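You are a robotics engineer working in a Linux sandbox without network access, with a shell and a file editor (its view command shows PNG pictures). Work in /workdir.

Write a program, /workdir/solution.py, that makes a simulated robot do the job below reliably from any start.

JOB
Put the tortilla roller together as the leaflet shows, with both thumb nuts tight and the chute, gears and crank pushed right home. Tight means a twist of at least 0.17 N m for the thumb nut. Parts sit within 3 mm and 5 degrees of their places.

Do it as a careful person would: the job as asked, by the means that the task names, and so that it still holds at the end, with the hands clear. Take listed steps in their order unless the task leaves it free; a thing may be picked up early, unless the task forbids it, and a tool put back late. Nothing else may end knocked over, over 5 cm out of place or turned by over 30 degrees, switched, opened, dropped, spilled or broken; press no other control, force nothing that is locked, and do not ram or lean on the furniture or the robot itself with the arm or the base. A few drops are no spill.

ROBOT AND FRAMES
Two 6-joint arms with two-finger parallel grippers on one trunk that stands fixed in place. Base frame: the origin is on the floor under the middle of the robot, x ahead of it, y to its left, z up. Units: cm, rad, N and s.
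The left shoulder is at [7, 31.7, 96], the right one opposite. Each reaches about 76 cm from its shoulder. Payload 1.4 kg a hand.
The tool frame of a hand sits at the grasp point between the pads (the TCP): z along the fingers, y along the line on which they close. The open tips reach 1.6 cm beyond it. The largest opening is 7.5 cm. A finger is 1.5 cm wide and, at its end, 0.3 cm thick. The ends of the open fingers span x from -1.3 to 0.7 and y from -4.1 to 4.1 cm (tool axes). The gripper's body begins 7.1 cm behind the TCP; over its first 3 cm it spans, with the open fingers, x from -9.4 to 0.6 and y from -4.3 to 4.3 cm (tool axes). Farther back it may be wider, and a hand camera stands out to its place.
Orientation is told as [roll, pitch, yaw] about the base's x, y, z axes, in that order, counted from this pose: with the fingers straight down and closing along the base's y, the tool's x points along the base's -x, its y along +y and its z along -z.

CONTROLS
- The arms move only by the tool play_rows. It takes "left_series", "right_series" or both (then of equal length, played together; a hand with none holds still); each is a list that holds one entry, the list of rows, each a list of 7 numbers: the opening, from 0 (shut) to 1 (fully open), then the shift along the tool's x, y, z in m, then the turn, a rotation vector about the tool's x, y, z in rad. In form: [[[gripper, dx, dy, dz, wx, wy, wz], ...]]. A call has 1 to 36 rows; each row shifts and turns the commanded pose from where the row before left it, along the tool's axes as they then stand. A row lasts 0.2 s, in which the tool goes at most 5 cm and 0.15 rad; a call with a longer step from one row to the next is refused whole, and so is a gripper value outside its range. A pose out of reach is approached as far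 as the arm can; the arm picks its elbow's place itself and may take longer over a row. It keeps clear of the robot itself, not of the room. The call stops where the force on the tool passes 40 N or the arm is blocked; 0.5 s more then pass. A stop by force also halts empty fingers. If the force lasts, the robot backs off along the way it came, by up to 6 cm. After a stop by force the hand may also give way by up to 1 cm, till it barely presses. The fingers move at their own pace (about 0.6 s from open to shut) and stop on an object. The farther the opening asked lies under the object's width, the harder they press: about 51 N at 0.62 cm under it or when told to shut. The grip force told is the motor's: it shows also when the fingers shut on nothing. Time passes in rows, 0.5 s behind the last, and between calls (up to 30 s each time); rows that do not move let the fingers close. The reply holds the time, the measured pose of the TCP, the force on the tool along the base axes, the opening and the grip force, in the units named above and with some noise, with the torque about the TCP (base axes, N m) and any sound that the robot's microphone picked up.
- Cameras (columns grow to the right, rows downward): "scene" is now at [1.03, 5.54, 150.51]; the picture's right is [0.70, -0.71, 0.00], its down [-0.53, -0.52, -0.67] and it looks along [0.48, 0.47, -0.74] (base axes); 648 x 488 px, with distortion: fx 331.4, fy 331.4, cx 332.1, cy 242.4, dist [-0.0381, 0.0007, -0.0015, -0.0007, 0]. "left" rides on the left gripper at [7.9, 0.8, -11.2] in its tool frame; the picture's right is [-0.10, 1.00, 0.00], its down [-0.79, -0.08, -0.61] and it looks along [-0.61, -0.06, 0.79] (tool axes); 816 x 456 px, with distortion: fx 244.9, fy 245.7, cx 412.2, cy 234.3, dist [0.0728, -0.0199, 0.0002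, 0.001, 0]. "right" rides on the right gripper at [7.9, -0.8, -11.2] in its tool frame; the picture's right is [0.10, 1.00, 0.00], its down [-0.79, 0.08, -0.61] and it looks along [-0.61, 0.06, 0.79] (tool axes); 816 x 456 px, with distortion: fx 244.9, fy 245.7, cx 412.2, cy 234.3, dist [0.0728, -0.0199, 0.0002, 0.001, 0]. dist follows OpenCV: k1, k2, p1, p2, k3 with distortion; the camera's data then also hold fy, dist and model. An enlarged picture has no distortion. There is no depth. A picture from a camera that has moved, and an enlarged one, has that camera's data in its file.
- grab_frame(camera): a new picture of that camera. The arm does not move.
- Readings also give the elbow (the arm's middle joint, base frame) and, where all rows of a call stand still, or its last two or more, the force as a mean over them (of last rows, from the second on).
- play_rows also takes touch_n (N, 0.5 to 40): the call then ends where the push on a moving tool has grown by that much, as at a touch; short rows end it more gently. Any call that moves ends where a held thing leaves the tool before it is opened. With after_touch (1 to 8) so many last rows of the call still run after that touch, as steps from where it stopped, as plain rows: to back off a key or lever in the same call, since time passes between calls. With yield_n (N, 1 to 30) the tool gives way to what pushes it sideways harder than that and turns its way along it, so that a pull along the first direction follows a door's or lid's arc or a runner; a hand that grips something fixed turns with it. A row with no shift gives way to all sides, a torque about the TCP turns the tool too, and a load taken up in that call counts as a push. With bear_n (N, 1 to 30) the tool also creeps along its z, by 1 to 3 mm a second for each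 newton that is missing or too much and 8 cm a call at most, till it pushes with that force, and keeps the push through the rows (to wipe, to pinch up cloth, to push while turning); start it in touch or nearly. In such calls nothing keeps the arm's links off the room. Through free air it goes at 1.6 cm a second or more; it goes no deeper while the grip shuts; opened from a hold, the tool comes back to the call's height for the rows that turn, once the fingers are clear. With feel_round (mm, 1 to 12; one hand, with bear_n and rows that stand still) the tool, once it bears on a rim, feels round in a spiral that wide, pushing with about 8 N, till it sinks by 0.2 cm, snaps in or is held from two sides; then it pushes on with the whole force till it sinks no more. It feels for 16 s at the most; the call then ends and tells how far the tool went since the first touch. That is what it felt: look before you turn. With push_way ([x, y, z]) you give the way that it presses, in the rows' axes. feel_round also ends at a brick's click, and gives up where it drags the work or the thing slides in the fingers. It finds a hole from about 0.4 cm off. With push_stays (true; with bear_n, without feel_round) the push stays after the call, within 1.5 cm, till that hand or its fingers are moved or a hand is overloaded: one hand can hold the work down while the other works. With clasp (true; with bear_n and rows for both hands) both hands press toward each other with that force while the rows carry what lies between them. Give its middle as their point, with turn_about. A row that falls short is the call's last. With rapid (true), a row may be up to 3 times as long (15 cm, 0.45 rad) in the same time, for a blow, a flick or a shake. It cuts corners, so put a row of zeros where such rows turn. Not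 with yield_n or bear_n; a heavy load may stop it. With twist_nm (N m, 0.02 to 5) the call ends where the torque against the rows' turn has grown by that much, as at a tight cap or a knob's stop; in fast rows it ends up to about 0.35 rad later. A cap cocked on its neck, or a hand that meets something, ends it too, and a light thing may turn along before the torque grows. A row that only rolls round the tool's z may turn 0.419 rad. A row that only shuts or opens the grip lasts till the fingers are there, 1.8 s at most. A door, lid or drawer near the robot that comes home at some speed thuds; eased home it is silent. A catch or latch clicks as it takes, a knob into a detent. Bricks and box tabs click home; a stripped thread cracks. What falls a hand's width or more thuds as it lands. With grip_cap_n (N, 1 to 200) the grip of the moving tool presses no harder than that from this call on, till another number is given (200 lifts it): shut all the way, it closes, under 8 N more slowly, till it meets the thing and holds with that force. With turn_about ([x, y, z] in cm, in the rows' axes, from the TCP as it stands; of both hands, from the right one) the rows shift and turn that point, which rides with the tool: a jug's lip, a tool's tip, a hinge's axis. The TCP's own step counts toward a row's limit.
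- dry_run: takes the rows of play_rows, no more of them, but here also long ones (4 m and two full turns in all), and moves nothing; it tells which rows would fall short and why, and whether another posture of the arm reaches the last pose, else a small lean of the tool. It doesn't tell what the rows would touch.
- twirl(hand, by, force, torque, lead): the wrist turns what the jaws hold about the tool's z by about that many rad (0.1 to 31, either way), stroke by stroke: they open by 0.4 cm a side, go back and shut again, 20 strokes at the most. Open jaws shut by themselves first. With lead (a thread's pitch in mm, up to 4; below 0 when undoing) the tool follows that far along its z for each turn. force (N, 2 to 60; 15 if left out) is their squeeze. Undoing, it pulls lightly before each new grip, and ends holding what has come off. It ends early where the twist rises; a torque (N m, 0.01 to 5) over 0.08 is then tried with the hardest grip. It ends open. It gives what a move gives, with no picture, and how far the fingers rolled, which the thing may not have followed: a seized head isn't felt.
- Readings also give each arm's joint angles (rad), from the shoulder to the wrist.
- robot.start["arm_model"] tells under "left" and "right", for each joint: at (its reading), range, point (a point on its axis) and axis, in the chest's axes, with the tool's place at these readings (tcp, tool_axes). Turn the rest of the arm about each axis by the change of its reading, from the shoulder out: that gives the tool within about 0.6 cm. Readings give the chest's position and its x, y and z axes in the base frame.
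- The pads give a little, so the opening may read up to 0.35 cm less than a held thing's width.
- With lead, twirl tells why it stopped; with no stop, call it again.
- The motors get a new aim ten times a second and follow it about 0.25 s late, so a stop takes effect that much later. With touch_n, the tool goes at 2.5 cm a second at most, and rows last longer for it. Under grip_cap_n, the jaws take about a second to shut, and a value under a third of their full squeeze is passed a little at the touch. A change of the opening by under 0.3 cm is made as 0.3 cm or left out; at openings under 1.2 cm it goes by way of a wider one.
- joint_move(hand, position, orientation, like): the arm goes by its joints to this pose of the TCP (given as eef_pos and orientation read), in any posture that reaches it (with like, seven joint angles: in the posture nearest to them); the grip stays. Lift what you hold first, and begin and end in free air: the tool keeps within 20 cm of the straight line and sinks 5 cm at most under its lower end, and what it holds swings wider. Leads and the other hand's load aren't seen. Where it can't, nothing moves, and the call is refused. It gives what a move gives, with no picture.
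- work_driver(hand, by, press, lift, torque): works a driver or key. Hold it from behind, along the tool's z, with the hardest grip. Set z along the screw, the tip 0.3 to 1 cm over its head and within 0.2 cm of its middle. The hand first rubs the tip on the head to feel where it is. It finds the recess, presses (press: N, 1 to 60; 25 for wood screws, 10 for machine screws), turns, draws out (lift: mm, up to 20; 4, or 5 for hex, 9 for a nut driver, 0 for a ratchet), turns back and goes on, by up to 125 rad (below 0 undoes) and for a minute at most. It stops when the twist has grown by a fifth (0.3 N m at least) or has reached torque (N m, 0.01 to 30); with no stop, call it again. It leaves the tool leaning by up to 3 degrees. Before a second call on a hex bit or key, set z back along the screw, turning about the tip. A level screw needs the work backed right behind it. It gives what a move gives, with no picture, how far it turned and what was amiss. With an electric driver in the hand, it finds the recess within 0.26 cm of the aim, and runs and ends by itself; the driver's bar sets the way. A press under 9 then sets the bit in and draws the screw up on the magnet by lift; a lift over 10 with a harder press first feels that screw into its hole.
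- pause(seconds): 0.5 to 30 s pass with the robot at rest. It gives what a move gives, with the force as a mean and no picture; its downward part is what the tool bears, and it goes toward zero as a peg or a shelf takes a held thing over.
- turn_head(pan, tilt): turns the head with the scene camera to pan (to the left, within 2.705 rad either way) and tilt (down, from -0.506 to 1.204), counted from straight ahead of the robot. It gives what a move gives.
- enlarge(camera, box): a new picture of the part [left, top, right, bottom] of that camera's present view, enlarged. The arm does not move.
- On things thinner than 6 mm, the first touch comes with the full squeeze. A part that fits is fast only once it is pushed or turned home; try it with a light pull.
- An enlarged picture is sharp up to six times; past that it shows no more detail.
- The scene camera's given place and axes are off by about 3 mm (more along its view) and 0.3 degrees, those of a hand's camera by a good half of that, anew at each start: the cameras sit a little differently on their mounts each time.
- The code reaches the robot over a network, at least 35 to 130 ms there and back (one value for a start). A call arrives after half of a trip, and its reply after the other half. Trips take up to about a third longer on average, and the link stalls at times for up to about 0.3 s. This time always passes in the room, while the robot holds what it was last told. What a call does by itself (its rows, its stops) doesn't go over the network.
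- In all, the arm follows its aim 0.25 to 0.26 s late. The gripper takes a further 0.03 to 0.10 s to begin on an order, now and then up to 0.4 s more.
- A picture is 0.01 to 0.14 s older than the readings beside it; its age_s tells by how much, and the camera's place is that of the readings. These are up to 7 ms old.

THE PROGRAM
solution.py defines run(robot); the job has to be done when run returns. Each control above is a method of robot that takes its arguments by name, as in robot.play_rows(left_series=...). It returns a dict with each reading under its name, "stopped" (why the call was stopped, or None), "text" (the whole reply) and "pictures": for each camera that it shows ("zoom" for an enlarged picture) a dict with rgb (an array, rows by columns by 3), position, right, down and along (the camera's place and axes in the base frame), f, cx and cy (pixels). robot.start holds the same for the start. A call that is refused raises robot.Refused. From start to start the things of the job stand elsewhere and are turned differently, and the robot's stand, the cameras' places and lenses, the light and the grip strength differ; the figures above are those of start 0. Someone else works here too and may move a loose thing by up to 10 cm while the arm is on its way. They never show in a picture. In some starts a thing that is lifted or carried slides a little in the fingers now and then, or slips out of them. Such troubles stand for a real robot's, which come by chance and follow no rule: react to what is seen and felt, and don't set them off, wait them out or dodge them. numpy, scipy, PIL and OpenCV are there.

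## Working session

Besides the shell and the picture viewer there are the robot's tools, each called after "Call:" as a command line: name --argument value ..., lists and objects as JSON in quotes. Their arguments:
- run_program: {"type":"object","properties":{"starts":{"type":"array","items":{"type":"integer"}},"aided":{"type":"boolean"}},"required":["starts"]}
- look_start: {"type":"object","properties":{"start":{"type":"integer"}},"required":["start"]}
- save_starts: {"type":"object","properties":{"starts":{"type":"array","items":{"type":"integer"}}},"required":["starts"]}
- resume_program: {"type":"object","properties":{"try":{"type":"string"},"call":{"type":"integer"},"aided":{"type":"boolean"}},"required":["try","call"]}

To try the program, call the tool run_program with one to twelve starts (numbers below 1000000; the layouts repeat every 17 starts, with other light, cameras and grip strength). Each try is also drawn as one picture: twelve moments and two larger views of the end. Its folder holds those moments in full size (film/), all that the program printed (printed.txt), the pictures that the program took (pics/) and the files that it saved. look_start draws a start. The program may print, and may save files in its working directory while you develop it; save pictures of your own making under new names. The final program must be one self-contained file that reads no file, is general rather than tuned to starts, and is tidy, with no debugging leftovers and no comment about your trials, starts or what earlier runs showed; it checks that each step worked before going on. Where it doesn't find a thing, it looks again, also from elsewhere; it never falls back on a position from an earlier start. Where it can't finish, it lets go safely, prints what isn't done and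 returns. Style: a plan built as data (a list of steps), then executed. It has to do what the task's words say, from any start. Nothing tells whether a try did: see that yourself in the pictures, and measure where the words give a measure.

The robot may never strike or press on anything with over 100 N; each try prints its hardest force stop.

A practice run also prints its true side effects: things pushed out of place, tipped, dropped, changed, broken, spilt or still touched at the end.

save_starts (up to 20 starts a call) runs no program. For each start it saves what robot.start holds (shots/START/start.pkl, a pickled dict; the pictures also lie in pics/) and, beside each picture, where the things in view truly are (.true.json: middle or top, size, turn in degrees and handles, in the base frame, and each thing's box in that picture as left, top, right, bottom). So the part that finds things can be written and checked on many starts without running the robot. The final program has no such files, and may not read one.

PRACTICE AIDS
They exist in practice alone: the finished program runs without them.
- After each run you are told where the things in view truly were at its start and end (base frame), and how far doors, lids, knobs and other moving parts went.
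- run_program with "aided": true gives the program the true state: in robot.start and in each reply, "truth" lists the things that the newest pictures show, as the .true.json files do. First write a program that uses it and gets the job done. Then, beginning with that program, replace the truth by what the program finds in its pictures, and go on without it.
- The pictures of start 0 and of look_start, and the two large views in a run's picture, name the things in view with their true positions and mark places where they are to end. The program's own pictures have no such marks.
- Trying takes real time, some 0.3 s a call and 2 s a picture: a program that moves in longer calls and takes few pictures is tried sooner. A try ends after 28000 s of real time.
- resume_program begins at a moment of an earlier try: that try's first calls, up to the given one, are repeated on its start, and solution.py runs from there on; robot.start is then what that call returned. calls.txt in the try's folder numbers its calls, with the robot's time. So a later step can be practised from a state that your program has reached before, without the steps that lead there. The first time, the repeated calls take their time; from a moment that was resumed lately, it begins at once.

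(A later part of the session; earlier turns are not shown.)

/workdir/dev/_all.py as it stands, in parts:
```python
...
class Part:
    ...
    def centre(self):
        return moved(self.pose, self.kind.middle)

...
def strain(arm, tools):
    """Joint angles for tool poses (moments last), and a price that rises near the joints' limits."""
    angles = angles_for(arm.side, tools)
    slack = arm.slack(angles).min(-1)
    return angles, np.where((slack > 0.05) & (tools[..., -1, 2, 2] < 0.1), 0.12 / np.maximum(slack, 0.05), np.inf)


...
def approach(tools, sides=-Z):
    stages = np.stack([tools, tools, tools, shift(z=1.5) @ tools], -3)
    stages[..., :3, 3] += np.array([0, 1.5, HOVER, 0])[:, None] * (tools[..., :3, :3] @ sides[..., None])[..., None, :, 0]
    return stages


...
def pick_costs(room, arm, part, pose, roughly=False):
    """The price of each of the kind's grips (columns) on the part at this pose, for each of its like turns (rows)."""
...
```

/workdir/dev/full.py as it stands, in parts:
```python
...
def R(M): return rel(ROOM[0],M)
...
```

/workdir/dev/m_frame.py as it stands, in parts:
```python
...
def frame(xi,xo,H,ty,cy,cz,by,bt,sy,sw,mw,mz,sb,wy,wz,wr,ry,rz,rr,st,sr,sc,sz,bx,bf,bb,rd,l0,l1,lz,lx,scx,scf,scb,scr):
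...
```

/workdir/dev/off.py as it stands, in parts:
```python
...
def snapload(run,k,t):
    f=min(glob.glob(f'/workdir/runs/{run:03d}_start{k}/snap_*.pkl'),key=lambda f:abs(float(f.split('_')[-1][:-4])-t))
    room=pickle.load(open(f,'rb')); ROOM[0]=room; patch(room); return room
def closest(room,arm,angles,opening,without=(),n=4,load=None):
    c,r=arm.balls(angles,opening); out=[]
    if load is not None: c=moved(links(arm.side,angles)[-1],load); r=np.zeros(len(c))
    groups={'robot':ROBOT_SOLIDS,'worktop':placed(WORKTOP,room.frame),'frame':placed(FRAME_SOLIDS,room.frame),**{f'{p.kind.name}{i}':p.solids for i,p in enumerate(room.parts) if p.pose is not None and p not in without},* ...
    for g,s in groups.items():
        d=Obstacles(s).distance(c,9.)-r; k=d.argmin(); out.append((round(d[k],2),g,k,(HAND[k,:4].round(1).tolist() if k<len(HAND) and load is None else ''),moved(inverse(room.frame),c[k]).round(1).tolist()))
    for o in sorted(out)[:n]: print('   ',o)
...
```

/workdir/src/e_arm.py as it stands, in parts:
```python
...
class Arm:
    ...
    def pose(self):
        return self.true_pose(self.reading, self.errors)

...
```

```bash
cd /workdir; cat src/g_plan.py; cat dev/off.py; ls runs/063_start86/snap_*
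```

```text
# ---------------------------------------------------------------- choosing an arm and a hold

HOVER, REACH_IN = 4.0, 1.2
DETOUR = 7
DOWNWARD = np.diag([-1.0, 1, -1])
RESTING_SPOTS = [(x, y) for x in range(-40, 41, 2) for y in range(-21, 8, 2)]
OFF_THE_TABLE = [box((-60, -60, 0), (60, -24.6, 12)), box((47, -60, 0), (90, 60, 12))]


class Entry:
    """A way to put a part in or down: its poses from where it hovers to where it is let go, and its price.
    A way to put it down also tells the pose in which it comes to rest."""

    def __init__(self, poses, cost=0.0, rest=None):
        self.poses, self.cost, self.rest = np.array(poses), cost, rest


# An arm's grip on a part, told for the turn `same` that leaves the part as it is, and the side (tool axes) from which
# the hand comes. A hold that is too skewed to carry the part comes with the poses through which to drag it.
Hold = collections.namedtuple('Hold', 'cost arm same grip width side drag', defaults=[-Z, None])


def strain(arm, tools):
    """Joint angles for tool poses (moments last), and a price that rises near the joints' limits."""
    angles = angles_for(arm.side, tools)
    slack = arm.slack(angles).min(-1)
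    return angles, np.where((slack > 0.05) & (tools[..., -1, 2, 2] < 0.1), 0.12 / np.maximum(slack, 0.05), np.inf)


def squeeze(gaps):
    return np.where(gaps > 0.04, 0.25 / (np.maximum(gaps, 0) + 0.12), np.inf)


def approach(tools, sides=-Z):
    stages = np.stack([tools, tools, tools, shift(z=1.5) @ tools], -3)
    stages[..., :3, 3] += np.array([0, 1.5, HOVER, 0])[:, None] * (tools[..., :3, :3] @ sides[..., None])[..., None, :, 0]
    return stages


def pick_gaps(room, arm, part, pose, angles, widths, margin=0.35):
    """How closely the hand passes all things on these approaches to the part at this pose."""
    floor = box((-15, -15, -2), (15, 15, 0), shift(*pose[:2, 3], moved(pose, part.kind.skin)[:, 2].min()))
    obstacles = room.obstacles(None, [part], placed(part.kind.solids, pose) + [floor])
    return clearance(arm, angles[:, :3], widths[:, None] + REACH_IN, obstacles, margin=margin).min(1) if len(angles) else np.zeros(0)


def squirming(kind, tools, widths):
    """The price of pinching a roller's drum askew, from which it rolls out of the fingers."""
    return 30 * tools[..., 2, 1] ** 2 * (widths > 3) * (kind in ROLLERS)


def pick_costs(room, arm, part, pose, roughly=False):
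    """The price of each of the kind's grips (columns) on the part at this pose, for each of its like turns (rows)."""
    kind = part.kind
    tools = (pose @ kind.alike)[:, None] @ kind.grips
    angles, costs = strain(arm, tools[:, :, None] if roughly else approach(tools))
    if not roughly:
        reached = np.isfinite(costs)
        costs[reached] += squeeze(pick_gaps(room, arm, part, pose, angles[reached], np.broadcast_to(kind.widths, costs.shape)[reached]))
    return costs + kind.costs + squirming(kind, tools, kind.widths)


def entry_costs(room, arm, part, entry, turns, grips_, widths, roughly=False, grace=0.0):
    """The price of the entry for each grip (columns), with the part turned in each of these ways (rows)."""
    tools = np.moveaxis((entry.poses[:, None] @ turns)[:, :, None] @ grips_, 0, 2)
    leaving = tools[:, :, -1:] @ np.array([shift(z=z) for z in (0, -1.5, -3)])
    angles, costs = strain(arm, np.concatenate([tools, leaving], 2))
    openings = np.broadcast_to(widths[:, None] + part.kind.release * (np.arange(angles.shape[2]) >= len(entry.poses)), angles.shape[:3])
    if np.isfinite(costs).any() and not roughly:
        obstacles = room.obstacles(None, [part])
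        for moments, weight in ((slice(-3, -2), 1), (slice(None), 0.5)):
            left = np.isfinite(costs)
            if left.any():
                costs[left] += weight * squeeze(clearance(arm, angles[left][:, moments], openings[left][:, moments], obstacles).min(1) + grace)
    return costs + entry.cost


class Planner:
    """Finds the cheapest way to bring a part to one of its entries: at once, or by way of a free place on the table."""

    def __init__(self, room, part, entries=(), keep_free=()):
        self.room, self.part, self.kind, self.entries, self.keep_free = room, part, part.kind, entries, keep_free
        self.endings = {}

    def ending(self, arm):
        """What the cheapest entry costs with each grip."""
        if arm not in self.endings:
            kind, costs = self.kind, np.full(len(self.kind.grips), np.inf)
            for entry in self.entries:
                costs = np.minimum(costs, entry_costs(self.room, arm, self.part, entry, kind.alike, kind.grips, kind.widths).min(0))
            self.endings[arm] = costs
        return self.endings[arm]

    def onward(self, pose, roughly):
        """What it costs to bring the part in from this pose; failing that, to lift and turn it; failing that, to drag it on."""
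        goals = np.array([entry.poses[-1] for entry in self.entries] or [pose])[:, None] @ self.kind.alike
        further = 2 * DETOUR + 2 * np.linalg.norm((goals - pose)[..., :3, :3], axis=(2, 3)).min()
        lifted = min((pick_costs(self.room, arm, self.part, pose, roughly) + np.minimum(self.ending(arm), further)).min()
                     for arm in self.room.hands)
        return min(lifted, 5 * DETOUR + 0.5 * min(norm(pose[:2, 3] - (6, 30 * arm.side)) for arm in self.room.hands))

    def gaps(self, poses, flattened_to=np.inf, every=2):
        """How far the part stays from the table's edges and from all that stands on it, at these poses."""
        points = self.kind.skin[::every] @ np.swapaxes(poses[..., :3, :3], -1, -2) + poses[..., None, :3, 3]
        points[..., 2] = TABLE + np.clip(points[..., 2] - TABLE, 0.9, flattened_to)
        more = [*self.keep_free, *placed(OFF_THE_TABLE, self.room.frame)]
        return self.room.obstacles(None, [self.part], more).distance(points, 2.0).min(-1)

    def stances(self):
        """Ways to set the part down: as it is let go, as it then rests, and the price. Parts that can roll cost more,
        and a toppled bar is let go at a lean from which it falls upright."""
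        kind, rests, toppled = self.kind, self.kind.rests, bool(self.part.pose[2, 2] < 0.7)
        level_ = {GEAR: [(rests[-1], 0)] + [(rests[0] @ spin, 4) for spin in spins(X, 28)[:6:2]],
                  CRANK: [(rest, 0) for rest in rests[:2]],
                  NUT: [(rests[0], 0)] + [(rests[-1], 3)] * toppled}.get(kind, [(rests[0], 0)])
        leans = [(Y, 21), (Y, 26), (X, 55), (X, 70)] if kind is BAR and toppled else []
        return ([(rest, rest, price) for rest, price in level_]
                + [(kind.grounded(turn(axis, angle * DEG)), shift(y=-4 * axis[0]) @ rests[0], 0.05 * angle) for axis, angle in leans])

    def resting_places(self, stances):
        """Entries that set the part down somewhere free; it costs more to cover a thing."""
        places = np.array([self.room.frame @ shift(*spot) @ M for spot in RESTING_SPOTS for M in spins(Z, 12)])
        poses, rests, prices = zip(*((places @ pose, places @ rest, np.full(len(places), price)) for pose, rest, price in stances))
        poses, rests, prices = map(np.concatenate, (poses, rests, prices))
        some = np.random.default_rng(0).permutation(len(poses))[:12000]
        some = some[self.gaps(poses[some], every=len(self.kind.skin) // 25 + 1) > 0.7][:1200]
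        poses, rests, prices = poses[some], rests[some], prices[some]
        gaps = np.minimum(np.minimum(self.gaps(poses), self.gaps(rests)), self.gaps(shift(z=4) @ poses))
        prices = prices + 2 / np.maximum(gaps, 0.1) - 1 + 3 * (self.gaps(poses, 0.9) < 0)
        return [Entry([shift(z=3) @ poses[k], poses[k]], prices[k], rests[k]) for k in np.flatnonzero(gaps > 0.7)[:700]]

    def drags(self):
        """Entries that move the part a little way, barely lifted."""
        pose, lift, steps = self.part.pose, shift(z=0.4), np.arange(-12, 13, 2)
        drop = TABLE - moved(pose, self.kind.skin)[:, 2].min()
        ends = np.array([shift(x, y, drop) @ turn(Z, yaw * DEG, self.part.centre) @ pose for x in steps for y in steps for yaw in range(-30, 31, 15)])
        ends = ends[self.gaps(ends) > 0.7]
        ways = np.array([[lift @ between(pose, shift(z=max(-drop, 0)) @ end, share) for share in np.linspace(0, 1, 7)] + [end] for end in ends])
        ways = ways[self.gaps(ways[:, :-1]).min(1) > min(0.5, self.gaps(lift @ pose) - 0.1)] if len(ways) else ways
        return [Entry(way, 0.1 * norm(gap(pose, way[-1]) * [1, 1, 1, 10, 10, 10]), way[-1]) for way in ways]

    def best_detour(self, arm, entries, turns, grips_, widths, costs):
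        """The cheapest of these entries for grips with these prices, counting what follows: (price, entry, turn, grip)."""
        rough = [(entry_costs(self.room, arm, self.part, entry, turns, grips_, widths, True) + costs).min() for entry in entries]
        rough = [price + self.onward(entry.rest, True) if np.isfinite(price) else price for price, entry in zip(rough, entries)]
        best = (np.inf, None, None, None)
        for k in np.argsort(rough)[:400]:
            if rough[k] + 2.5 >= best[0]:
                break
            prices = entry_costs(self.room, arm, self.part, entries[k], turns, grips_, widths) + costs
            if np.isfinite(prices.min()) and (price := prices.min() + self.onward(entries[k].rest, False)) < best[0]:
                best = (price, entries[k], *np.unravel_index(prices.argmin(), prices.shape))
        return best

    def dislike(self, tools, near):
        """A price for tool poses that are turned otherwise than `near`, or are like holds that have failed."""
        prices = 0 if near is None else 8 * np.linalg.norm((tools - near)[..., :3, :3], axis=(-2, -1))
        return prices + sum(4 * np.exp(-np.linalg.norm((tools - poor) * [1.5, 1.5, 1.5, 0.3], axis=(-2, -1))) for poor in self.room.poor_holds)

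    def skewed_grips(self, arm, near, margin):
        """Searches round the usual grips for pinches that fit where those don't: their tool poses, widths, sides and prices."""
        kind, chance, tip = self.kind, np.random.default_rng(0), 1.1
        seeds = ((self.part.pose @ kind.alike)[:, None] @ kind.grips).reshape(-1, 4, 4)
        which, skews = chance.integers(len(seeds), size=30000), chance.normal(size=(30000, 4)) * (0.35, 0.35, 0.35, 0.6)
        for spread in (0.2, 0.15, 0.1, 0.1, 0.05, 0.05, 0.03, 0.02, 0.02, 0.01):
            usual, tools = seeds[which], seeds[which]
            tools[:, :3, :3] = Rotation.from_rotvec(skews[:, :3]).as_matrix() @ usual[:, :3, :3]
            tools[:, :3, 3] += tip * (usual - tools)[:, :3, 2]
            skew = np.arccos(np.clip((usual[:, :3, 1] * tools[:, :3, 1]).sum(1), 0.5, 1))
            widths = (kind.widths[which % len(kind.grips)] + tip * np.sin(skew)) / np.cos(skew)
            sides = np.outer(np.sin(skews[:, 3]), X) - np.outer(np.cos(skews[:, 3]), Z)
            angles, prices = strain(arm, approach(tools, sides))
            prices += skews[:, 3] ** 2 + 4 * skew ** 2 + 12 * (tools - usual)[:, 2, 1] ** 2 + squirming(kind, tools, widths) + self.dislike(tools, near)
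            prices[(skew > 0.85) | (widths + REACH_IN > WIDEST)] = np.inf
            reached = np.isfinite(prices)
            gaps = pick_gaps(self.room, arm, self.part, self.part.pose, angles[reached], widths[reached], margin)
            prices[reached] += np.where(gaps > 0.04, 2 * squeeze(gaps), 100 - 20 * gaps)
            order = np.argsort(prices)
            best = order[np.sort(np.unique(which[order], return_index=True)[1])][:40]
            skews = (skews[best, None] + chance.normal(size=(len(best), 60, 4)) * spread * (np.arange(60) > 0)[:, None]).reshape(-1, 4)
            which = np.repeat(which[best], 60)
        best = best[prices[best] < 100]
        return tools[best], widths[best], sides[best], prices[best]

    def hold(self, arms, near=None):
        """The cheapest hold on the lying part, or None; with `near`, one that is turned much like this tool pose."""
        kind, pose, picks, holds = self.kind, self.part.pose, {}, []
        if self.entries and not any(np.isfinite(self.ending(arm)).any() for arm in self.room.hands):
            raise Trouble(f'no hand can put the {kind.name} in its place')
        for arm in arms:
            picks[arm] = pick_costs(self.room, arm, self.part, pose) + self.dislike((pose @ kind.alike)[:, None] @ kind.grips, near)
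            costs = picks[arm] + self.ending(arm)
            same, which = np.unravel_index(costs.argmin(), costs.shape)
            holds.append(Hold(costs.min(), arm, kind.alike[same], kind.grips[which], kind.widths[which]))
        for arm, costs in picks.items():
            if costs.min() + DETOUR + 4 < min(hold.cost for hold in holds):
                some = np.argsort(costs, axis=None)[:min(np.isfinite(costs).sum(), 60)]
                same, which = np.unravel_index(some, costs.shape)
                price, _, _, k = self.best_detour(arm, self.resting_places(self.stances()), kind.alike,
                                                  kind.alike[same] @ kind.grips[which], kind.widths[which], costs.flat[some])
                if k is not None:
                    holds.append(Hold(price + DETOUR, arm, kind.alike[same[k]], kind.grips[which[k]], kind.widths[which[k]]))
        for margin in (0.35, 0, -0.3):
            for arm in arms if np.isinf(min(hold.cost for hold in holds)) else ():
                tools, widths, sides, costs = self.skewed_grips(arm, near, margin)
                if len(tools):
                    grips_ = inverse(pose) @ tools
                    price, entry, _, k = self.best_detour(arm, self.drags(), np.eye(4)[None], grips_, widths, costs)
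                    holds.append(Hold(price + DETOUR, arm, np.eye(4), grips_[k], widths[k], sides[k], entry.poses) if entry else
                                 Hold(costs[0] + 20 * DETOUR, arm, np.eye(4), grips_[0], widths[0], sides[0]))
        return min((hold for hold in holds if np.isfinite(hold.cost)), key=lambda hold: hold.cost, default=None)

    def entry(self, carry, rest_first=False):
        """The cheapest entry for the part as it truly lies in the hand; failing all, one that sets it down as it hangs."""
        grip, width, turns = inverse(carry.held)[None], np.array([carry.width]), self.kind.alike
        price, entry, same = np.inf, None, None
        if not rest_first:
            prices = np.array([entry_costs(self.room, carry.arm, self.part, one, turns, grip, width, grace=0.1)[:, 0] for one in self.entries])
            k, same = np.unravel_index(prices.argmin(), prices.shape)
            price, entry = prices.min(), self.entries[k]
        hanging = [(self.kind.grounded(rigid(carry.pose[:3, :3], np.zeros(3))), self.kind.rests[0], 0)]
        for stances, dear in ((self.stances(), DETOUR + 4), (hanging, np.inf)):
            if price >= dear:
                detour = self.best_detour(carry.arm, self.resting_places(stances), turns, grip, width, 0)
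                if detour[0] + DETOUR < price:
                    price, entry, same = detour[:3]
        if np.isinf(price):
            raise Trouble(f'the {self.kind.name} can be brought nowhere with this grip')
        return Entry(entry.poses @ turns[same], entry.cost, None if entry.rest is None else entry.rest @ turns[same])


def viewpoints(room, arm, target, distances, gap_wanted):
    """Joint angles from which the hand's camera sees the target just past the fingers, and where the camera then is."""
    bearing = np.arctan2(target[1] - 30 * arm.side, target[0] - 6)
    turns = np.array([(bearing + swing, -lean, roll) for swing in np.arange(-3, 4) * 0.4 for lean in np.arange(0, 1.5, 0.2)
                      for roll in np.arange(-4, 5) * 0.4])
    axes = Rotation.from_euler('ZYZ', turns).as_matrix() @ DOWNWARD
    tools = np.tile(np.eye(4), (len(distances), len(axes), 1, 1))
    tools[..., :3, :3] = axes
    for k, distance in enumerate(distances):
        tools[k, :, :3, 3] = target - axes @ (arm.mount[:3, 3] + distance * np.array([-0.33, 0, 0.944]))
    angles = angles_for(arm.side, tools.reshape(-1, 4, 4))
    angles = angles[arm.slack(angles) > 0.15]
    angles = angles[clearance(arm, angles, WIDEST, room.obstacles(arm), far=gap_wanted + 1) > gap_wanted] if len(angles) else angles
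    return angles, (links(arm.side, angles)[-1] @ arm.mount)[:, :3, 3]
from full import *
def snapload(run,k,t):
    f=min(glob.glob(f'/workdir/runs/{run:03d}_start{k}/snap_*.pkl'),key=lambda f:abs(float(f.split('_')[-1][:-4])-t))
    room=pickle.load(open(f,'rb')); ROOM[0]=room; patch(room); return room
def closest(room,arm,angles,opening,without=(),n=4,load=None):
    c,r=arm.balls(angles,opening); out=[]
    if load is not None: c=moved(links(arm.side,angles)[-1],load); r=np.zeros(len(c))
    groups={'robot':ROBOT_SOLIDS,'worktop':placed(WORKTOP,room.frame),'frame':placed(FRAME_SOLIDS,room.frame),**{f'{p.kind.name}{i}':p.solids for i,p in enumerate(room.parts) if p.pose is not None and p not in without},**{o.name:o.solids() for o in room.arms if o is not arm}}
    for g,s in groups.items():
        d=Obstacles(s).distance(c,9.)-r; k=d.argmin(); out.append((round(d[k],2),g,k,(HAND[k,:4].round(1).tolist() if k<len(HAND) and load is None else ''),moved(inverse(room.frame),c[k]).round(1).tolist()))
    for o in sorted(out)[:n]: print('   ',o)
def pic_of(run,k,call):
    """the zoom picture that this call took"""
    import json
    d=f'/workdir/runs/{run:03d}_start{k}/'; T=pickle.load(open(d+'times.pkl','rb'))
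    n=sum('zoom' in t[3] for t in T[:call]); f=sorted(glob.glob(d+'pics/*_zoom.json'))[n-1]
    p=json.load(open(f)); p['rgb']=cv2.imread(f[:-4]+'png')[:,:,::-1]; return p
def stand_at(room,arm,p):
    """sets the readings to those of the picture, roughly (the given mount is taken from the start)"""
    cam=camera_pose(p); side=arm.side
    if not hasattr(arm,'given'): raise SystemExit('need arm.given')
    M=cam@inverse(arm.given); old=arm.angles
    room.link.readings[arm.name+'_eef_pos']=M[:3,3]; room.link.readings[arm.name+'_orientation']=Rotation.from_matrix(M[:3,:3]*[-1,1,-1]).as_euler('xyz')
    arm.forget(np.abs(arm.angles-old)*1.2)
def given(room,run,k):
    import json
    for a in room.arms:
        s=json.load(open(f'/workdir/runs/{run:03d}_start{k}/pics/000_{a.name}.json')) if os.path.exists(f'/workdir/runs/{run:03d}_start{k}/pics/000_{a.name}.json') else None
        a.given=rigid(np.array([[-.1*a.side,1,0],[-.79,-.08*a.side,-.61],[-.61,-.06*a.side,.79]]).T,a.eye); u,_,v=np.linalg.svd(a.given[:3,:3]); a.given[:3,:3]=u@v
        a.given[:3,:3]=a.mount[:3,:3]
def map_of(room,run,k,first):
    tiles=[View(p,room.head.correction@camera_pose(p),gains=room.head.gains) for p in (pic_of(run,k,c) for c in range(first,first+6))]
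    v=table_map(room,tiles); v.balls=room.arm_balls(); return v
runs/063_start86/snap_0.0.pkl
runs/063_start86/snap_1015.8.pkl
runs/063_start86/snap_1034.5.pkl
runs/063_start86/snap_1058.8.pkl
runs/063_start86/snap_1079.0.pkl
runs/063_start86/snap_1113.9.pkl
runs/063_start86/snap_1145.9.pkl
runs/063_start86/snap_116.4.pkl
runs/063_start86/snap_171.9.pkl
runs/063_start86/snap_194.5.pkl
runs/063_start86/snap_275.5.pkl
runs/063_start86/snap_316.5.pkl
runs/063_start86/snap_33.1.pkl
runs/063_start86/snap_336.4.pkl
runs/063_start86/snap_436.8.pkl
runs/063_start86/snap_505.5.pkl
runs/063_start86/snap_545.7.pkl
runs/063_start86/snap_685.0.pkl
runs/063_start86/snap_732.1.pkl
runs/063_start86/snap_8.8.pkl
runs/063_start86/snap_81.1.pkl
runs/063_start86/snap_87.3.pkl
runs/063_start86/snap_889.4.pkl
runs/063_start86/snap_944.6.pkl
runs/063_start86/snap_964.0.pkl
```

```bash
cd /workdir; cat src/i_hands.py
```

```text
# ---------------------------------------------------------------- handling parts

FRAME_BOX = corners((-9, -8, 3), (9, 8, 14))
FIT_FLOOR = np.diag(np.array([0.012] * 3 + [0.0006] * 3) ** 2)
SIGHTING_STARTS = [(None, 0), (6, 0), *((20, start) for start in np.random.default_rng(0).normal(size=(6, 6)) * 0.8)]
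# Where to offer a part, time after time: along the line in which its place is least sure, across that, and how twisted.
OFFERS = [(0, 0, 0), (0.16, 0, 0), (-0.16, 0, 0), (0.08, 0.14, 0.08), (0.08, -0.14, -0.08), (0.3, 0, 0), (0, 0, -0.08), (0, 0, 0.08),
          (-0.08, 0.14, 0), (-0.08, -0.14, 0), (0.24, 0.14, 0), (0.24, -0.14, 0), (-0.3, 0, 0)]


def travel(room, arm, end, pace=3.5):
    """Takes the arm round everything to these joint angles, with the part that it holds."""
    carry = room.carry if room.carry and room.carry.arm is arm else None
    load = carry and moved(carry.held, carry.part.kind.skin)
    way = route(arm, arm.angles, end, max(arm.opening, arm.asked), room.obstacles(arm, [carry and carry.part]), load)
    if way is None:
        raise Trouble(f'the {arm.name} arm finds no free way')
    stopped = arm.follow(way, pace)
    if stopped:
        raise Trouble(f'the {arm.name} arm was stopped: {stopped}')


def park(room, but=None):
    for arm in room.arms:
        if arm is not but and norm(arm.angles - arm.home) > 0.1:
            travel(room, arm, arm.home)


def go_to(room, arm, tool):
    park(room, arm)
    travel(room, arm, angles_for(arm.side, tool))


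def fit_frame(room, view, doubt, pivot):
    fits = []
    for reach, start in SIGHTING_STARTS:
        fits.append(Fit(FRAME, room.frame, [view], doubt, reach, pivot, 1200, start))
        fit = max(fits, key=lambda fit: fit.match + fit.weakest - 0.008 * fit.state @ fit.state)
        if len(fits) > 1 and (fit.weakest > 0.5 or fit.count < 120):
            break
    return fit


def sight(room, arm, points=None, without=(), more=()):
    """Looks at the frame, and so learns where the hand truly is. Returns the view, or None if the frame isn't made out."""
    view, pivot = arm.look(moved(room.frame, FRAME_BOX) if points is None else points), moved(room.frame, (0, 0, 8))
    view.blocked_by += room.sights(without) + list(more)
    fit = fit_frame(room, view, 1.5 * arm.doubt(pivot), pivot)
    if fit.match < 0.5 or fit.count < 120 or (fit.weakest < 0.42 and norm(fit.state) > 2.5):
        return None
    arm.learn(room.frame @ inverse(fit.pose) @ arm.pose, fit.spread + FIT_FLOOR, pivot)
    view.pose, view.blocked_by = arm.pose @ arm.mount, [(hand_shape(arm.opening), arm.pose)]
    return view


def close_up(room, arm, points, without):
    view = arm.look(points)
    view.blocked_by += room.sights([room.board, *without]) + [(FRAME, room.frame)]
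    return view


def tools_at(point, azimuths, leans, rolls, contact):
    """Tool poses that put the contact (tool axes) on the point, leaning from straight down toward each azimuth."""
    turns = np.array([(azimuth, -lean, roll) for azimuth in azimuths for lean in leans for roll in rolls])
    tools = np.tile(np.eye(4), (len(turns), 1, 1))
    tools[:, :3, :3] = Rotation.from_euler('ZYZ', turns).as_matrix() @ DOWNWARD
    tools[:, :3, 3] = point - tools[:, :3, :3] @ contact
    return tools


def effort(arm, angles):
    return np.linalg.norm((angles - arm.angles) * JOINT_LEVERS, axis=1) / 60 + 0.1 / arm.slack(angles)


def balance_colours(room, camera):
    """Frees the head's or a hand's pictures of their colour cast, by the look of the table."""
    spots, camera.gains = moved(room.frame, TABLE_SPOTS[TABLE_SPOTS[:, 1] < 10]), 1
    camera.gains = camera.look(spots).gains_for(spots, TABLE_COLOUR)


def calibrate(room, arm):
    """Shows the frame to the hand's camera in a few unlike postures; tells whether it was made out in enough of them."""
    arm.check_mount()
    tried, seen = [], 0
    for _ in range(8):
        options = viewpoints(room, arm, moved(room.frame, (0, 0, 7)), (28, 34) if seen else (32, 40), 4 if seen else 6)[0]
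        if not len(options) or seen == 4:
            break
        price = effort(arm, options)
        for angles in tried:
            price += 4 * np.exp(-np.linalg.norm((options - angles) * [2, 2, 2, 1.5, 1.5, 0.8], axis=1))
        travel(room, arm, options[np.argmin(price)])
        if not seen:
            balance_colours(room, arm)
        tried.append(arm.angles)
        seen += sight(room, arm) is not None
    return seen >= 3


def calibrate_arms(room):
    for arm in room.arms:
        park(room, arm)
        if arm not in room.hands and calibrate(room, arm):
            room.hands.append(arm)
    if not room.hands:
        raise Trouble('neither hand makes out the frame')


def look_from(room, target, price_of, distances=(18, 22), arms=None):
    """Takes a hand's camera to where it sees the target freely, from a direction with a low price. Returns the arm."""
    obstacles, offers = room.obstacles(None), []
    for arm in arms or room.hands:
        angles, eyes = viewpoints(room, arm, target, distances, 2.5)
        if len(angles):
            ways = (eyes - target) / np.linalg.norm(eyes - target, axis=1, keepdims=True)
            gaps = obstacles.distance(target + ways[:, None] * np.arange(3, 16.0)[:, None], 1.0).min(1)
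            prices = effort(arm, angles) + price_of(ways) + 5 * (1 - np.maximum(gaps, 0))
            offers.append((prices.min(), arm, angles[prices.argmin()]))
    if not offers:
        raise Trouble('no hand can look there')
    _, arm, angles = min(offers, key=lambda offer: offer[0])
    park(room, arm)
    arm.asked = WIDEST
    travel(room, arm, angles)
    return arm


def best_of(fits):
    return max(fits, key=lambda fit: fit.match)


def phases(kind):
    """The turns from which to fit a part with teeth or ridges."""
    pitch = {GEAR: TOOTH, NUT: RIDGE}.get(kind)
    return [turn(kind.axle, share * pitch) for share in (0, -1 / 3, 1 / 3)] if pitch else [np.eye(4)]


def fit_lying(kind, pose, view, shifts, yaw, most=700, tilt=0.005):
    """Fits a part that lies on something. A gear is fitted by its patch of colour first, then by its teeth."""
    def doubt(shifts, yaw):
        free = leeway(shifts, (tilt, tilt, yaw))
        return free if kind.axle is None else np.column_stack([free, np.append(np.zeros(3), pose[:3, :3] @ kind.axle * 0.05)])

    if kind is GEAR and shifts[0] > 0.2:
        patches = view.stencil('gold', 0.7 * view.focal[0] / moved(inverse(view.pose), pose[:3, 3])[2])
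        pose = Fit(GEAR_BLANK, pose, [patches], leeway(shifts, (tilt, tilt, yaw)), most=280).pose
        shifts, yaw = np.minimum(shifts, 0.15), min(yaw, 0.05)
    return best_of(Fit(kind.shape, pose @ phase, [view], doubt(shifts, yaw), most=most) for phase in phases(kind))


def end_match(kind, pose, view):
    """How well the two tips of a roller show where they would be with it lying this way round."""
    lengthwise, scores = unit(np.subtract(*view.project(moved(pose, (X, -X))))), []
    for spin in np.arange(12) * np.pi / 24:
        outline = Outline(kind.shape, pose @ turn(X, spin), view, 2500)
        x = outline.points[:, 0]
        tips = ((x < kind.shape.low[0] + 0.15) | (x > kind.shape.high[0] - 0.15)) & (np.abs(outline.across @ lengthwise) > 0.6)
        scores.append(outline.support()[tips].sum() / (tips.sum() + 3) if tips.any() else 0)
    return np.mean(np.sort(scores)[-4:])


def right_way_round(kind, pose, view, trust=1.0):
    """The roller's pose, turned end for end if its tips speak against it; the more it is trusted, the plainer they must."""
    other = turn(Z, np.pi, pose[:3, 3]) @ pose
    return other if end_match(kind, other, view) > (1 + 2 * trust) * end_match(kind, pose, view) + 0.15 * trust else pose


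def refit(room, arm, part, shifts=(0.5, 0.5, 0.35), yaw=0.06):
    """Looks at a lying part from the hand and corrects its pose. Returns the view."""
    kind, view = part.kind, close_up(room, arm, part.corners(1.0 + shifts[0]), [part])
    fit = fit_lying(kind, part.pose, view, shifts, yaw)
    if fit.match < 0.65 or fit.weakest < 0.45:
        around = (fit_lying(kind, shift(*M[:3, 0]) @ part.pose, view, (0.5, 0.5, 0.2), 0.08) for M in spins(Z, 6))
        wider = best_of([fit_lying(kind, part.pose, view, (1.2, 1.2, 0.3), 0.15), *around])
        fit = wider if wider.match > fit.match + 0.05 else fit
    if fit.match < (0.7 if shifts[0] > 0.2 else 0.5) and kind in room.toppled and not part.perched:
        spot = shift(*part.centre[:2], room.ground(part.centre))
        other = best_of(fit_lying(kind, spot @ pose, view, (0.8, 0.8, 0.15), 0.1, 280) for pose in lying(kind, kind.rests))
        fit = other if other.match > max(0.6, fit.match + 0.07) else fit
    if fit.match < 0.6:
        leaning = best_of(fit_lying(kind, turn(M[:3, 0], 0.17, part.centre) @ part.pose, view, (0.6, 0.6, 0.3), 0.08, tilt=0.06) for M in spins(Z, 8))
        fit = leaning if leaning.match > max(0.55, fit.match + 0.12) else fit
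    if fit.match < 0.5 or fit.weakest < 0.3 or fit.count < 60:
        part.perched, part.lost = False, True
        room.toppled.add(kind)
        room.missed_at[kind].append(part.centre)
        raise Trouble(f'the {kind.name} is not where it was')
    part.pose = fit.pose
    return view


class Carry:
    """A part in a hand; `held` is its pose in the tool's axes."""

    def __init__(self, room, part, hold):
        self.room, self.part, self.arm, self.width = room, part, hold.arm, hold.width
        self.held, self.match = inverse(hold.grip), 0.7

    @property
    def pose(self):
        return self.arm.pose @ self.held

    def tool_for(self, pose):
        return pose @ inverse(self.held)

    def gripping(self):
        return max(self.width - 0.6, 0.1) < self.arm.opening < self.width + 0.5

    def block(self, view):
        view.blocked_by = view.blocked_by[:1] + self.room.sights([self.part, self.room.board]) + [(FRAME, self.room.frame)]
        return view

    def made_out(self):
        """Looks closely at how the part lies in the hand, and tells whether it is found there, or else is out of sight."""
        self.part.pose = self.pose
        view = self.block(self.arm.look(self.part.corners(1.0)))
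        kind, tool, best = self.part.kind, self.arm.pose, None
        pinched, swings = moved(tool, (0, 0, 1)), [(3, k * 0.15) for k in range(-7, 8) if k and kind is CRANK]
        for scale, swing in ((1, 0), (3, 0), (8, 0), *swings):
            doubt = leeway(np.array([0.15, 0.04, 0.15]) * scale, np.array([0.015, 0.04, 0.015]) * scale, tool)
            fit = Fit(kind.shape, turn(self.pose[:3, 0], swing, pinched) @ self.pose, [view], doubt, pivot=pinched)
            if best is None or fit.match + fit.weakest > best.match + best.weakest + 0.08:
                best = fit
            if best.match > self.match - 0.07 and best.weakest > 0.45:
                break
            if best.count < 40:
                return True
        if best.match < 0.45 or best.weakest < 0.25:
            return False
        self.held, self.part.pose, self.match = inverse(tool) @ best.pose, best.pose, best.match
        return True

    def inspect(self):
        if not (self.gripping() and self.made_out()):
            raise Trouble(f'the {self.part.kind.name} has slipped')

    def has_slid(self, view):
        """Whether a wider view shows the part elsewhere in the hand than it was."""
        tool = self.arm.pose
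        doubt = np.hstack([leeway((0.1, 0.1, 0.01), 0, view.pose)[:, :3], leeway(0, (0.01, 0.03, 0.01), tool)[:, 3:]])
        fit = Fit(self.part.kind.shape, self.pose, [self.block(view)], doubt)
        change = doubt @ fit.state
        return fit.match < self.match - 0.1 or norm(change[:3]) > 0.06 or norm(change[3:]) * self.part.kind.size > 0.15

    def bring(self, pose):
        travel(self.room, self.arm, angles_for(self.arm.side, self.tool_for(pose)), 2.5)

    def watch(self):
        """Looks at the part with the scene camera, and so learns where the hand is."""
        view = self.room.scene(self.part.corners(1.0), [self.part])
        view.blocked_by.append((FRAME, self.room.frame))
        pivot = self.part.centre
        fit = Fit(self.part.kind.shape, self.pose, [view], 2 * self.arm.doubt(pivot), pivot=pivot)
        if fit.match < 0.55 or fit.count < 120:
            return False
        self.arm.learn(self.tool_for(fit.pose), fit.spread + 9 * FIT_FLOOR, pivot)
        return True

    def measure(self):
        """Finds the part's pose from what the cameras see of it and of the frame."""
        self.part.pose = self.pose
        points = np.vstack([self.part.corners(0.5), moved(self.room.frame, FRAME_BOX)])
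        view = sight(self.room, self.arm, points, [self.part], [(self.part.kind.shape, self.pose)])
        if view is None or not self.gripping() or self.has_slid(view):
            self.inspect()
        known = (self.part.kind.size > 12 and self.watch()) or view is not None
        self.part.pose = self.pose
        return known

    def align(self, pose, within):
        """Brings the part exactly to a pose that it is near, unless it has turned far in the hand. Tells whether it did."""
        for _ in range(3):
            known = self.measure()
            miss = gap(self.pose, pose)
            if norm(miss[3:]) > 0.2:
                return False
            if known and norm(miss[:3]) < within and norm(miss[3:]) * max(self.part.kind.size, 6) < 3 * within:
                break
            self.arm.glide(self.tool_for(pose))
        return True

    def offer(self, near, inside, unsure=None):
        """Offers the part to its opening, each time a little elsewhere, till it has gone in. Tells whether it has."""
        way = unit((inside - near)[:3, 3])
        sideways = unit(np.cross(way, (self.arm.pose @ self.arm.mount - self.pose)[:3, 3] if unsure is None else unsure))
        across = np.array([np.cross(sideways, way), sideways])
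        for *offset, twist in OFFERS:
            aside = nudge(np.append(offset @ across, way * twist * (self.part.kind in (GEAR, CRANK))), near[:3, 3])
            self.arm.play([self.tool_for(shift(*-way * back) @ aside @ near) for back in (0.5, 0.5, 0.25, 0.05)])
            self.measure()
            self.arm.play([self.tool_for(aside @ between(near, inside, share)) for share in (0, 0.05, 0.15, 0.3, 0.5, 0.75, 1)])
            self.measure()
            miss = gap(inside, self.pose)
            if miss[:3] @ way > -0.33 and norm(across @ miss[:3]) < 0.5 and norm(across @ miss[3:]) < 0.12:
                return True
            self.arm.glide(shift(*-way * (0.4 + norm((inside - near)[:3, 3]))) @ self.arm.pose)
        return False

    def lead(self, pose, touch=10):
        """Takes the part slowly to the pose, unless it meets something."""
        self.arm.glide(self.tool_for(pose), 0.4, touch_n=touch)

    def short_of(self, pose, way):
        return float((pose[:3, 3] - self.pose[:3, 3]) @ way)

    def draw_back(self, poses):
        """Takes the part out the way it came. Tells whether it comes."""
        return not any(self.arm.glide(self.tool_for(pose), 0.6, touch_n=28) for pose in poses[1::-1])

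    def let_go(self):
        """Opens the hand and draws it back. Tells whether it comes free."""
        start, self.part.pose, self.room.carry = self.arm.pose, self.pose, None
        self.arm.grip(self.width + self.part.kind.release)
        stopped = self.arm.glide(self.arm.pose @ shift(z=-3), 0.6)
        return not stopped or norm(gap(start, self.arm.pose)[:3]) > 1

    def take_again(self):
        self.arm.grip(0)
        self.room.carry = self

    def abandon(self):
        """Lets go without knowing how the part comes to rest."""
        self.let_go()
        self.part.lost = True
        self.room.toppled.add(self.part.kind)


def hover(room, planner):
    """Takes a hand over the lying part and makes sure of its place. Returns the hold to take."""
    part = planner.part
    for tries in range(4):
        hold, believed = part.pose is not None and planner.hold(room.hands), part.pose
        if not hold:
            break
        arm, tool = hold.arm, believed @ hold.same @ hold.grip @ shift(*HOVER * hold.side)
        wide = min(hold.width + 3, WIDEST)
        arm.asked = wide if clearance(arm, angles_for(arm.side, tool), wide, room.obstacles(None)) > 0.7 else hold.width + REACH_IN
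        go_to(room, arm, tool)
        if norm(part.centre - room.frame[:3, 3]) < 22:
            sight(room, arm)
        view = refit(room, arm, part)
        if not tries and room.ground(part.centre) > TABLE and norm(gap(believed, part.pose)[:2]) > 1.6:
            survey(room)
            continue
        if part.kind in ROLLERS:
            part.pose = right_way_round(part.kind, part.pose, view)
        hold = planner.hold([arm], arm.pose)
        if hold is not None and norm(gap(tool, part.pose @ hold.same @ hold.grip @ shift(*HOVER * hold.side)) * [1, 1, 1, 5, 5, 5]) < 2.5:
            return hold
    raise Trouble(f'no hand can take the {part.kind.name}')


def pinch(room, part, hold):
    """Goes down from where the hand hovers, and shuts it on the part."""
    arm, grip = hold.arm, hold.same @ hold.grip
    arm.asked = hold.width + REACH_IN
    arm.glide(part.pose @ grip @ shift(*2 * hold.side))
    refit(room, arm, part, (0.15, 0.15, 0.15), 0.02)
    tool = part.pose @ grip
    room.poor_holds.append(tool)
    touched = arm.play([tool @ shift(*far * hold.side) for far in (1.8, 1.6, 1.2, 0.7, 0.25, 0)], touch_n=20)
    if arm.home_in(tool, 0.12, 1) or touched and norm(gap(arm.pose, tool)[:3]) > 0.3:
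        arm.glide(tool @ shift(*HOVER * hold.side))
        raise Trouble(f'the hand met something on its way to the {part.kind.name}')
    arm.grip(0)
    room.carry = Carry(room, part, hold)


def lift(carry):
    """Lifts the part a little, and puts it back if it doesn't lie in the hand as it should."""
    arm, part, start = carry.arm, carry.part, carry.arm.pose
    arm.glide(shift(z=3.5 if part.perched else 1.5) @ start, 0.5)
    if not (carry.gripping() and carry.made_out()):
        arm.glide(start, 0.5, touch_n=15)
        carry.abandon()
        raise Trouble(f'the {part.kind.name} is not held well')
    part.perched = False
    carry.room.missed_at[part.kind].clear()
    carry.room.poor_holds.pop()


def drag(carry, poses):
    """Draws the part through these poses and leaves it there."""
    tools = [carry.tool_for(pose) for pose in poses]
    carry.arm.play([step for a, b in zip([carry.arm.pose, *tools], tools) for step in carry.arm.line(a, b, 0.7)])
    carry.abandon()


def put_down(carry, entry):
    """Sets the part on the table. Tells whether it is sure to lie as planned."""
    pose, planned = entry.poses[-1], carry.tool_for(entry.poses[-1])
    carry.bring(entry.poses[0])
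    sure = carry.made_out() and np.allclose(entry.rest, pose) and norm(gap(planned, carry.tool_for(pose))[3:]) < 0.12
    carry.arm.glide(carry.tool_for(pose) if sure else planned, 0.4, touch_n=12)
    carry.let_go() if sure else carry.abandon()
    carry.part.pose = entry.rest
    return sure
```

```bash
mkdir -p /tmp/w; cd /tmp/w; cat > a.py <<'E'
from off import *
room=snapload(63,86,1113.9)
c=[p for p in room.parts if p.kind is CRANK][0]
print('crank',R(c.pose),c.centre,c.perched,c.lost, room.frame[:3,3], c.pose[:3,:3].round(2))
for p in room.parts: print(p.kind.name,p.slot,None if p.pose is None else p.centre.round(1))
print([a.name for a in room.hands])
for arm in room.hands:
    tools=(c.pose@CRANK.alike)[:,None]@CRANK.grips
    ang,cost=strain(arm,approach(tools)); print(arm.name,'reachable',np.isfinite(cost).sum(), 'pick',np.isfinite(pick_costs(room,arm,c,c.pose)).sum())
    ang,cost=strain(arm,tools[:,:,None]); print(' rough',np.isfinite(cost).sum())
    for k in np.flatnonzero(np.isfinite(cost[0]))[:8]:
        print(k,tools[0,k][:3,2].round(2),tools[0,k][:3,3].round(1),ang[0,k].round(2)); closest(room,arm,ang[0,k,0],CRANK.widths[k]+1.2,[],2)
E
PYTHONPATH=/workdir/dev python a.py; cd /workdir; sed -n 1,149p src/e_arm.py
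```

```text
# ---------------------------------------------------------------- the arms

SIDES = {'left': 1, 'right': -1}
WIDEST, STRETCHED = 7.5, 0.8
UPPER_ARM, FOREARM, FOREARM_BEND, WRIST_LINK = 26.405, 25.22, 0.2397, 7.4
WRIST_TO_TCP = np.array([4.44, 0, 16.62])
JOINT_AXES = (2, 1, 1, 1, 0, 2)
JOINT_STEPS = ((2, 0, 0), (0, 0, UPPER_ARM), (-FOREARM * np.sin(FOREARM_BEND), 0, FOREARM * np.cos(FOREARM_BEND)),
               (0, 0, WRIST_LINK), (0, 0, 0), WRIST_TO_TCP)
LOWEST = np.array([-2.5, -1.536, FOREARM_BEND + 0.2, -1.536, -1.536, -2.059])
HIGHEST = np.array([2.5, 2.059, 3.054, 1.536, 1.536, 2.059])
JOINT_LEVERS = np.array([45, 45, 35, 22, 17, 12])
LINK_BALLS = ([(2, (0, 0, 0), 5.5), (3, (0, 0, 0), 5.2), (4, (0, 0, 0), 4.0), (4, (-5.5, 0, 0), 4.6)]
              + [(2, np.multiply(JOINT_STEPS[2], share), 4.8) for share in (0.25, 0.5, 0.75)])
LINK_RADII = np.array([ball[2] for ball in LINK_BALLS])


def links(side, angles):
    """The poses of the six links and of the tool, for a stack of joint angles."""
    angles = np.asarray(angles, float)
    M, poses = shift(6, 30 * side, 96), []
    for k, axis in enumerate(JOINT_AXES):
        a, b = (axis + 1) % 3, (axis + 2) % 3
        joint = np.tile(np.eye(4), angles.shape[:-1] + (1, 1))
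        joint[..., a, a] = joint[..., b, b] = np.cos(angles[..., k])
        joint[..., b, a], joint[..., a, b] = np.sin(angles[..., k]), -np.sin(angles[..., k])
        poses.append(M @ joint)
        M = poses[-1] @ shift(*JOINT_STEPS[k])
    return poses + [M]


def angles_for(side, poses):
    """The joint angles for a stack of tool poses; out of reach, the elbow comes out straight."""
    R = poses[..., :3, :3]
    wrist = poses[..., :3, 3] - R @ WRIST_TO_TCP - [6, 30 * side, 96]
    swing = np.arctan2(wrist[..., 1], wrist[..., 0])
    cos, sin = np.cos(swing)[..., None], np.sin(swing)[..., None]
    outward, across = cos * R[..., 0, :] + sin * R[..., 1, :], cos * R[..., 1, :] - sin * R[..., 0, :]
    pitch = np.arctan2(outward[..., 2], R[..., 2, 2]) % (2 * np.pi)
    reach = np.hypot(wrist[..., 0], wrist[..., 1]) - 2 - WRIST_LINK * np.sin(pitch)
    height = wrist[..., 2] - WRIST_LINK * np.cos(pitch)
    fold = np.arccos(np.clip((reach ** 2 + height ** 2 - UPPER_ARM ** 2 - FOREARM ** 2) / (2 * UPPER_ARM * FOREARM), -1, 1))
    shoulder = np.arctan2(reach, height) - np.arctan2(FOREARM * np.sin(fold), UPPER_ARM + FOREARM * np.cos(fold))
    return np.stack([swing, shoulder, fold + FOREARM_BEND, pitch - shoulder - fold - FOREARM_BEND,
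                     np.arcsin(np.clip(-across[..., 2], -1, 1)), np.arctan2(across[..., 0], across[..., 1])], -1)


def eased(count):
    """Shares of a way, from its first step to its end, that start and stop gently."""
    pace = np.minimum(np.minimum(np.arange(1, count + 1), np.arange(count, 0, -1)), 3)
    return np.cumsum(pace) / pace.sum()


def zoom_box(view, points, least):
    pixels = view.project(points)
    low, high = np.clip(pixels.min(0), 0, view.size), np.clip(pixels.max(0), 0, view.size)
    half = view.size / 2 * np.clip(((high - low) / view.size).max(), least, 1)
    middle = np.clip((low + high) / 2, half, view.size - half)
    return [int(round(v)) for v in (*(middle - half), *(middle + half))]


class Link:
    """The robot's controls, and its newest readings."""

    def __init__(self, robot):
        self.robot, self.readings = robot, dict(robot.start)

    def call(self, control, **arguments):
        reply = getattr(self.robot, control)(**arguments)
        self.readings.update(reply)
        return reply


class Arm:
    """One arm, steered by where its hand truly is. The errors of its readings are learnt from its camera's views
    of the frame: those of its stand, of its joints' zeros, their sag, and their play, which moving renews."""

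    STAND, ZEROS, SAG, PLAY, WOBBLE = slice(0, 6), slice(6, 12), slice(12, 14), slice(14, 20), slice(20, 26)
    SIZES = np.array([0.3, 0.3, 0.2, 0.003, 0.003, 0.005, 0.015, 0.035, 0.035, 0.035, 0.035, 0.05, 0.008, 0.008]
                     + [0.0015, 0.003, 0.003, 0.004, 0.006, 0.008] + [0.03] * 3 + [0.001] * 3)
    BACKLASH = 0.0021
    TRAIL = np.array([0.0008, 0.0015, 0.0015, 0.003, 0.003, 0.0026])

    def __init__(self, link, name):
        self.link, self.name, self.side = link, name, SIDES[name]
        self.errors, self.spread = np.zeros(len(self.SIZES)), np.diag(self.SIZES ** 2)
        self.lens = View(link.robot.start['pictures'][name])
        self.mount = inverse(self.reading) @ self.lens.pose
        self.at_rest, self.gains = False, 1
        self.asked, self.lag, self.ways = self.opening, 0.0, np.zeros(6)
        self.home = self.angles

    def told(self, what):
        return self.link.readings[f'{self.name}_{what}']

    @property
    def reading(self):
        return rigid(Rotation.from_euler('xyz', self.told('orientation')).as_matrix() * [-1, 1, -1], self.told('eef_pos'))

    @property
    def opening(self):
        return self.told('opening')

    @property
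    def force(self):
        return np.array(self.told('wrist_force'), float)

    @property
    def pose(self):
        return self.true_pose(self.reading, self.errors)

    @property
    def angles(self):
        return angles_for(self.side, self.pose)

    def true_pose(self, reading, errors):
        angles = angles_for(self.side, reading)
        upper, lower = np.sin(angles[1]), np.sin(angles[1] + angles[2] - FOREARM_BEND)
        angles = angles + errors[self.ZEROS] + errors[self.PLAY]
        angles[:3] += [self.lag, *errors[self.SAG] * [upper + lower - 1.5, lower - 1]]
        return nudge(errors[self.STAND], (50, 0, TABLE)) @ links(self.side, angles)[-1] @ nudge(errors[self.WOBBLE])

    def reading_for(self, pose):
        reading = pose
        for _ in range(4):
            reading = reading @ inverse(self.true_pose(reading, self.errors)) @ pose
        return reading

    def slack(self, angles):
        """How far the joints stay from their limits."""
        read = angles - self.errors[self.ZEROS]
        return np.minimum(read - LOWEST, HIGHEST - read).min(-1)

    def balls(self, angles, opening):
        """Centres and radii of the balls that fill the hand and the forearm, for a stack of joint angles."""
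        poses = links(self.side, angles)
        hand = HAND[:, :3] + np.multiply.outer(np.multiply.outer(opening, HAND[:, 4] / 2), Y)
        hand = hand @ np.swapaxes(poses[-1][..., :3, :3], -1, -2) + poses[-1][..., None, :3, 3]
        rest = np.stack([poses[k][..., :3, :] @ np.append(point, 1) for k, point, _ in LINK_BALLS], -2)
        return np.concatenate([hand, rest], -2), np.concatenate([HAND[:, 3], LINK_RADII])

    def silhouette(self, angles, opening):
        """The same balls with those of the upper arm, for one set of joint angles."""
        centres, radii = self.balls(angles, opening)
        upper_arm = np.linspace(*(M[:3, 3] for M in links(self.side, angles)[1:3]), 6)
        return np.vstack([centres, upper_arm]), np.append(radii, np.full(6, 5.0))
Traceback (most recent call last):
  File "/tmp/w/a.py", line 1, in <module>
    from off import *
  File "/workdir/dev/off.py", line 1, in <module>
    from full import *
  File "/workdir/dev/full.py", line 2, in <module>
    from run import *
  File "/workdir/dev/run.py", line 2, in <module>
    from lib import *
  File "/workdir/dev/lib.py", line 3, in <module>
    exec(compile(_src,'/workdir/dev/_all.py','exec'))
    ~~~~^^^^^^^^^^^^^^^^^^^^^^^^^^^^^^^^^^^^^^^^^^^^^
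  File "/workdir/dev/_all.py", line 11, in <module>
    import cv2
ModuleNotFoundError: No module named 'cv2'
```

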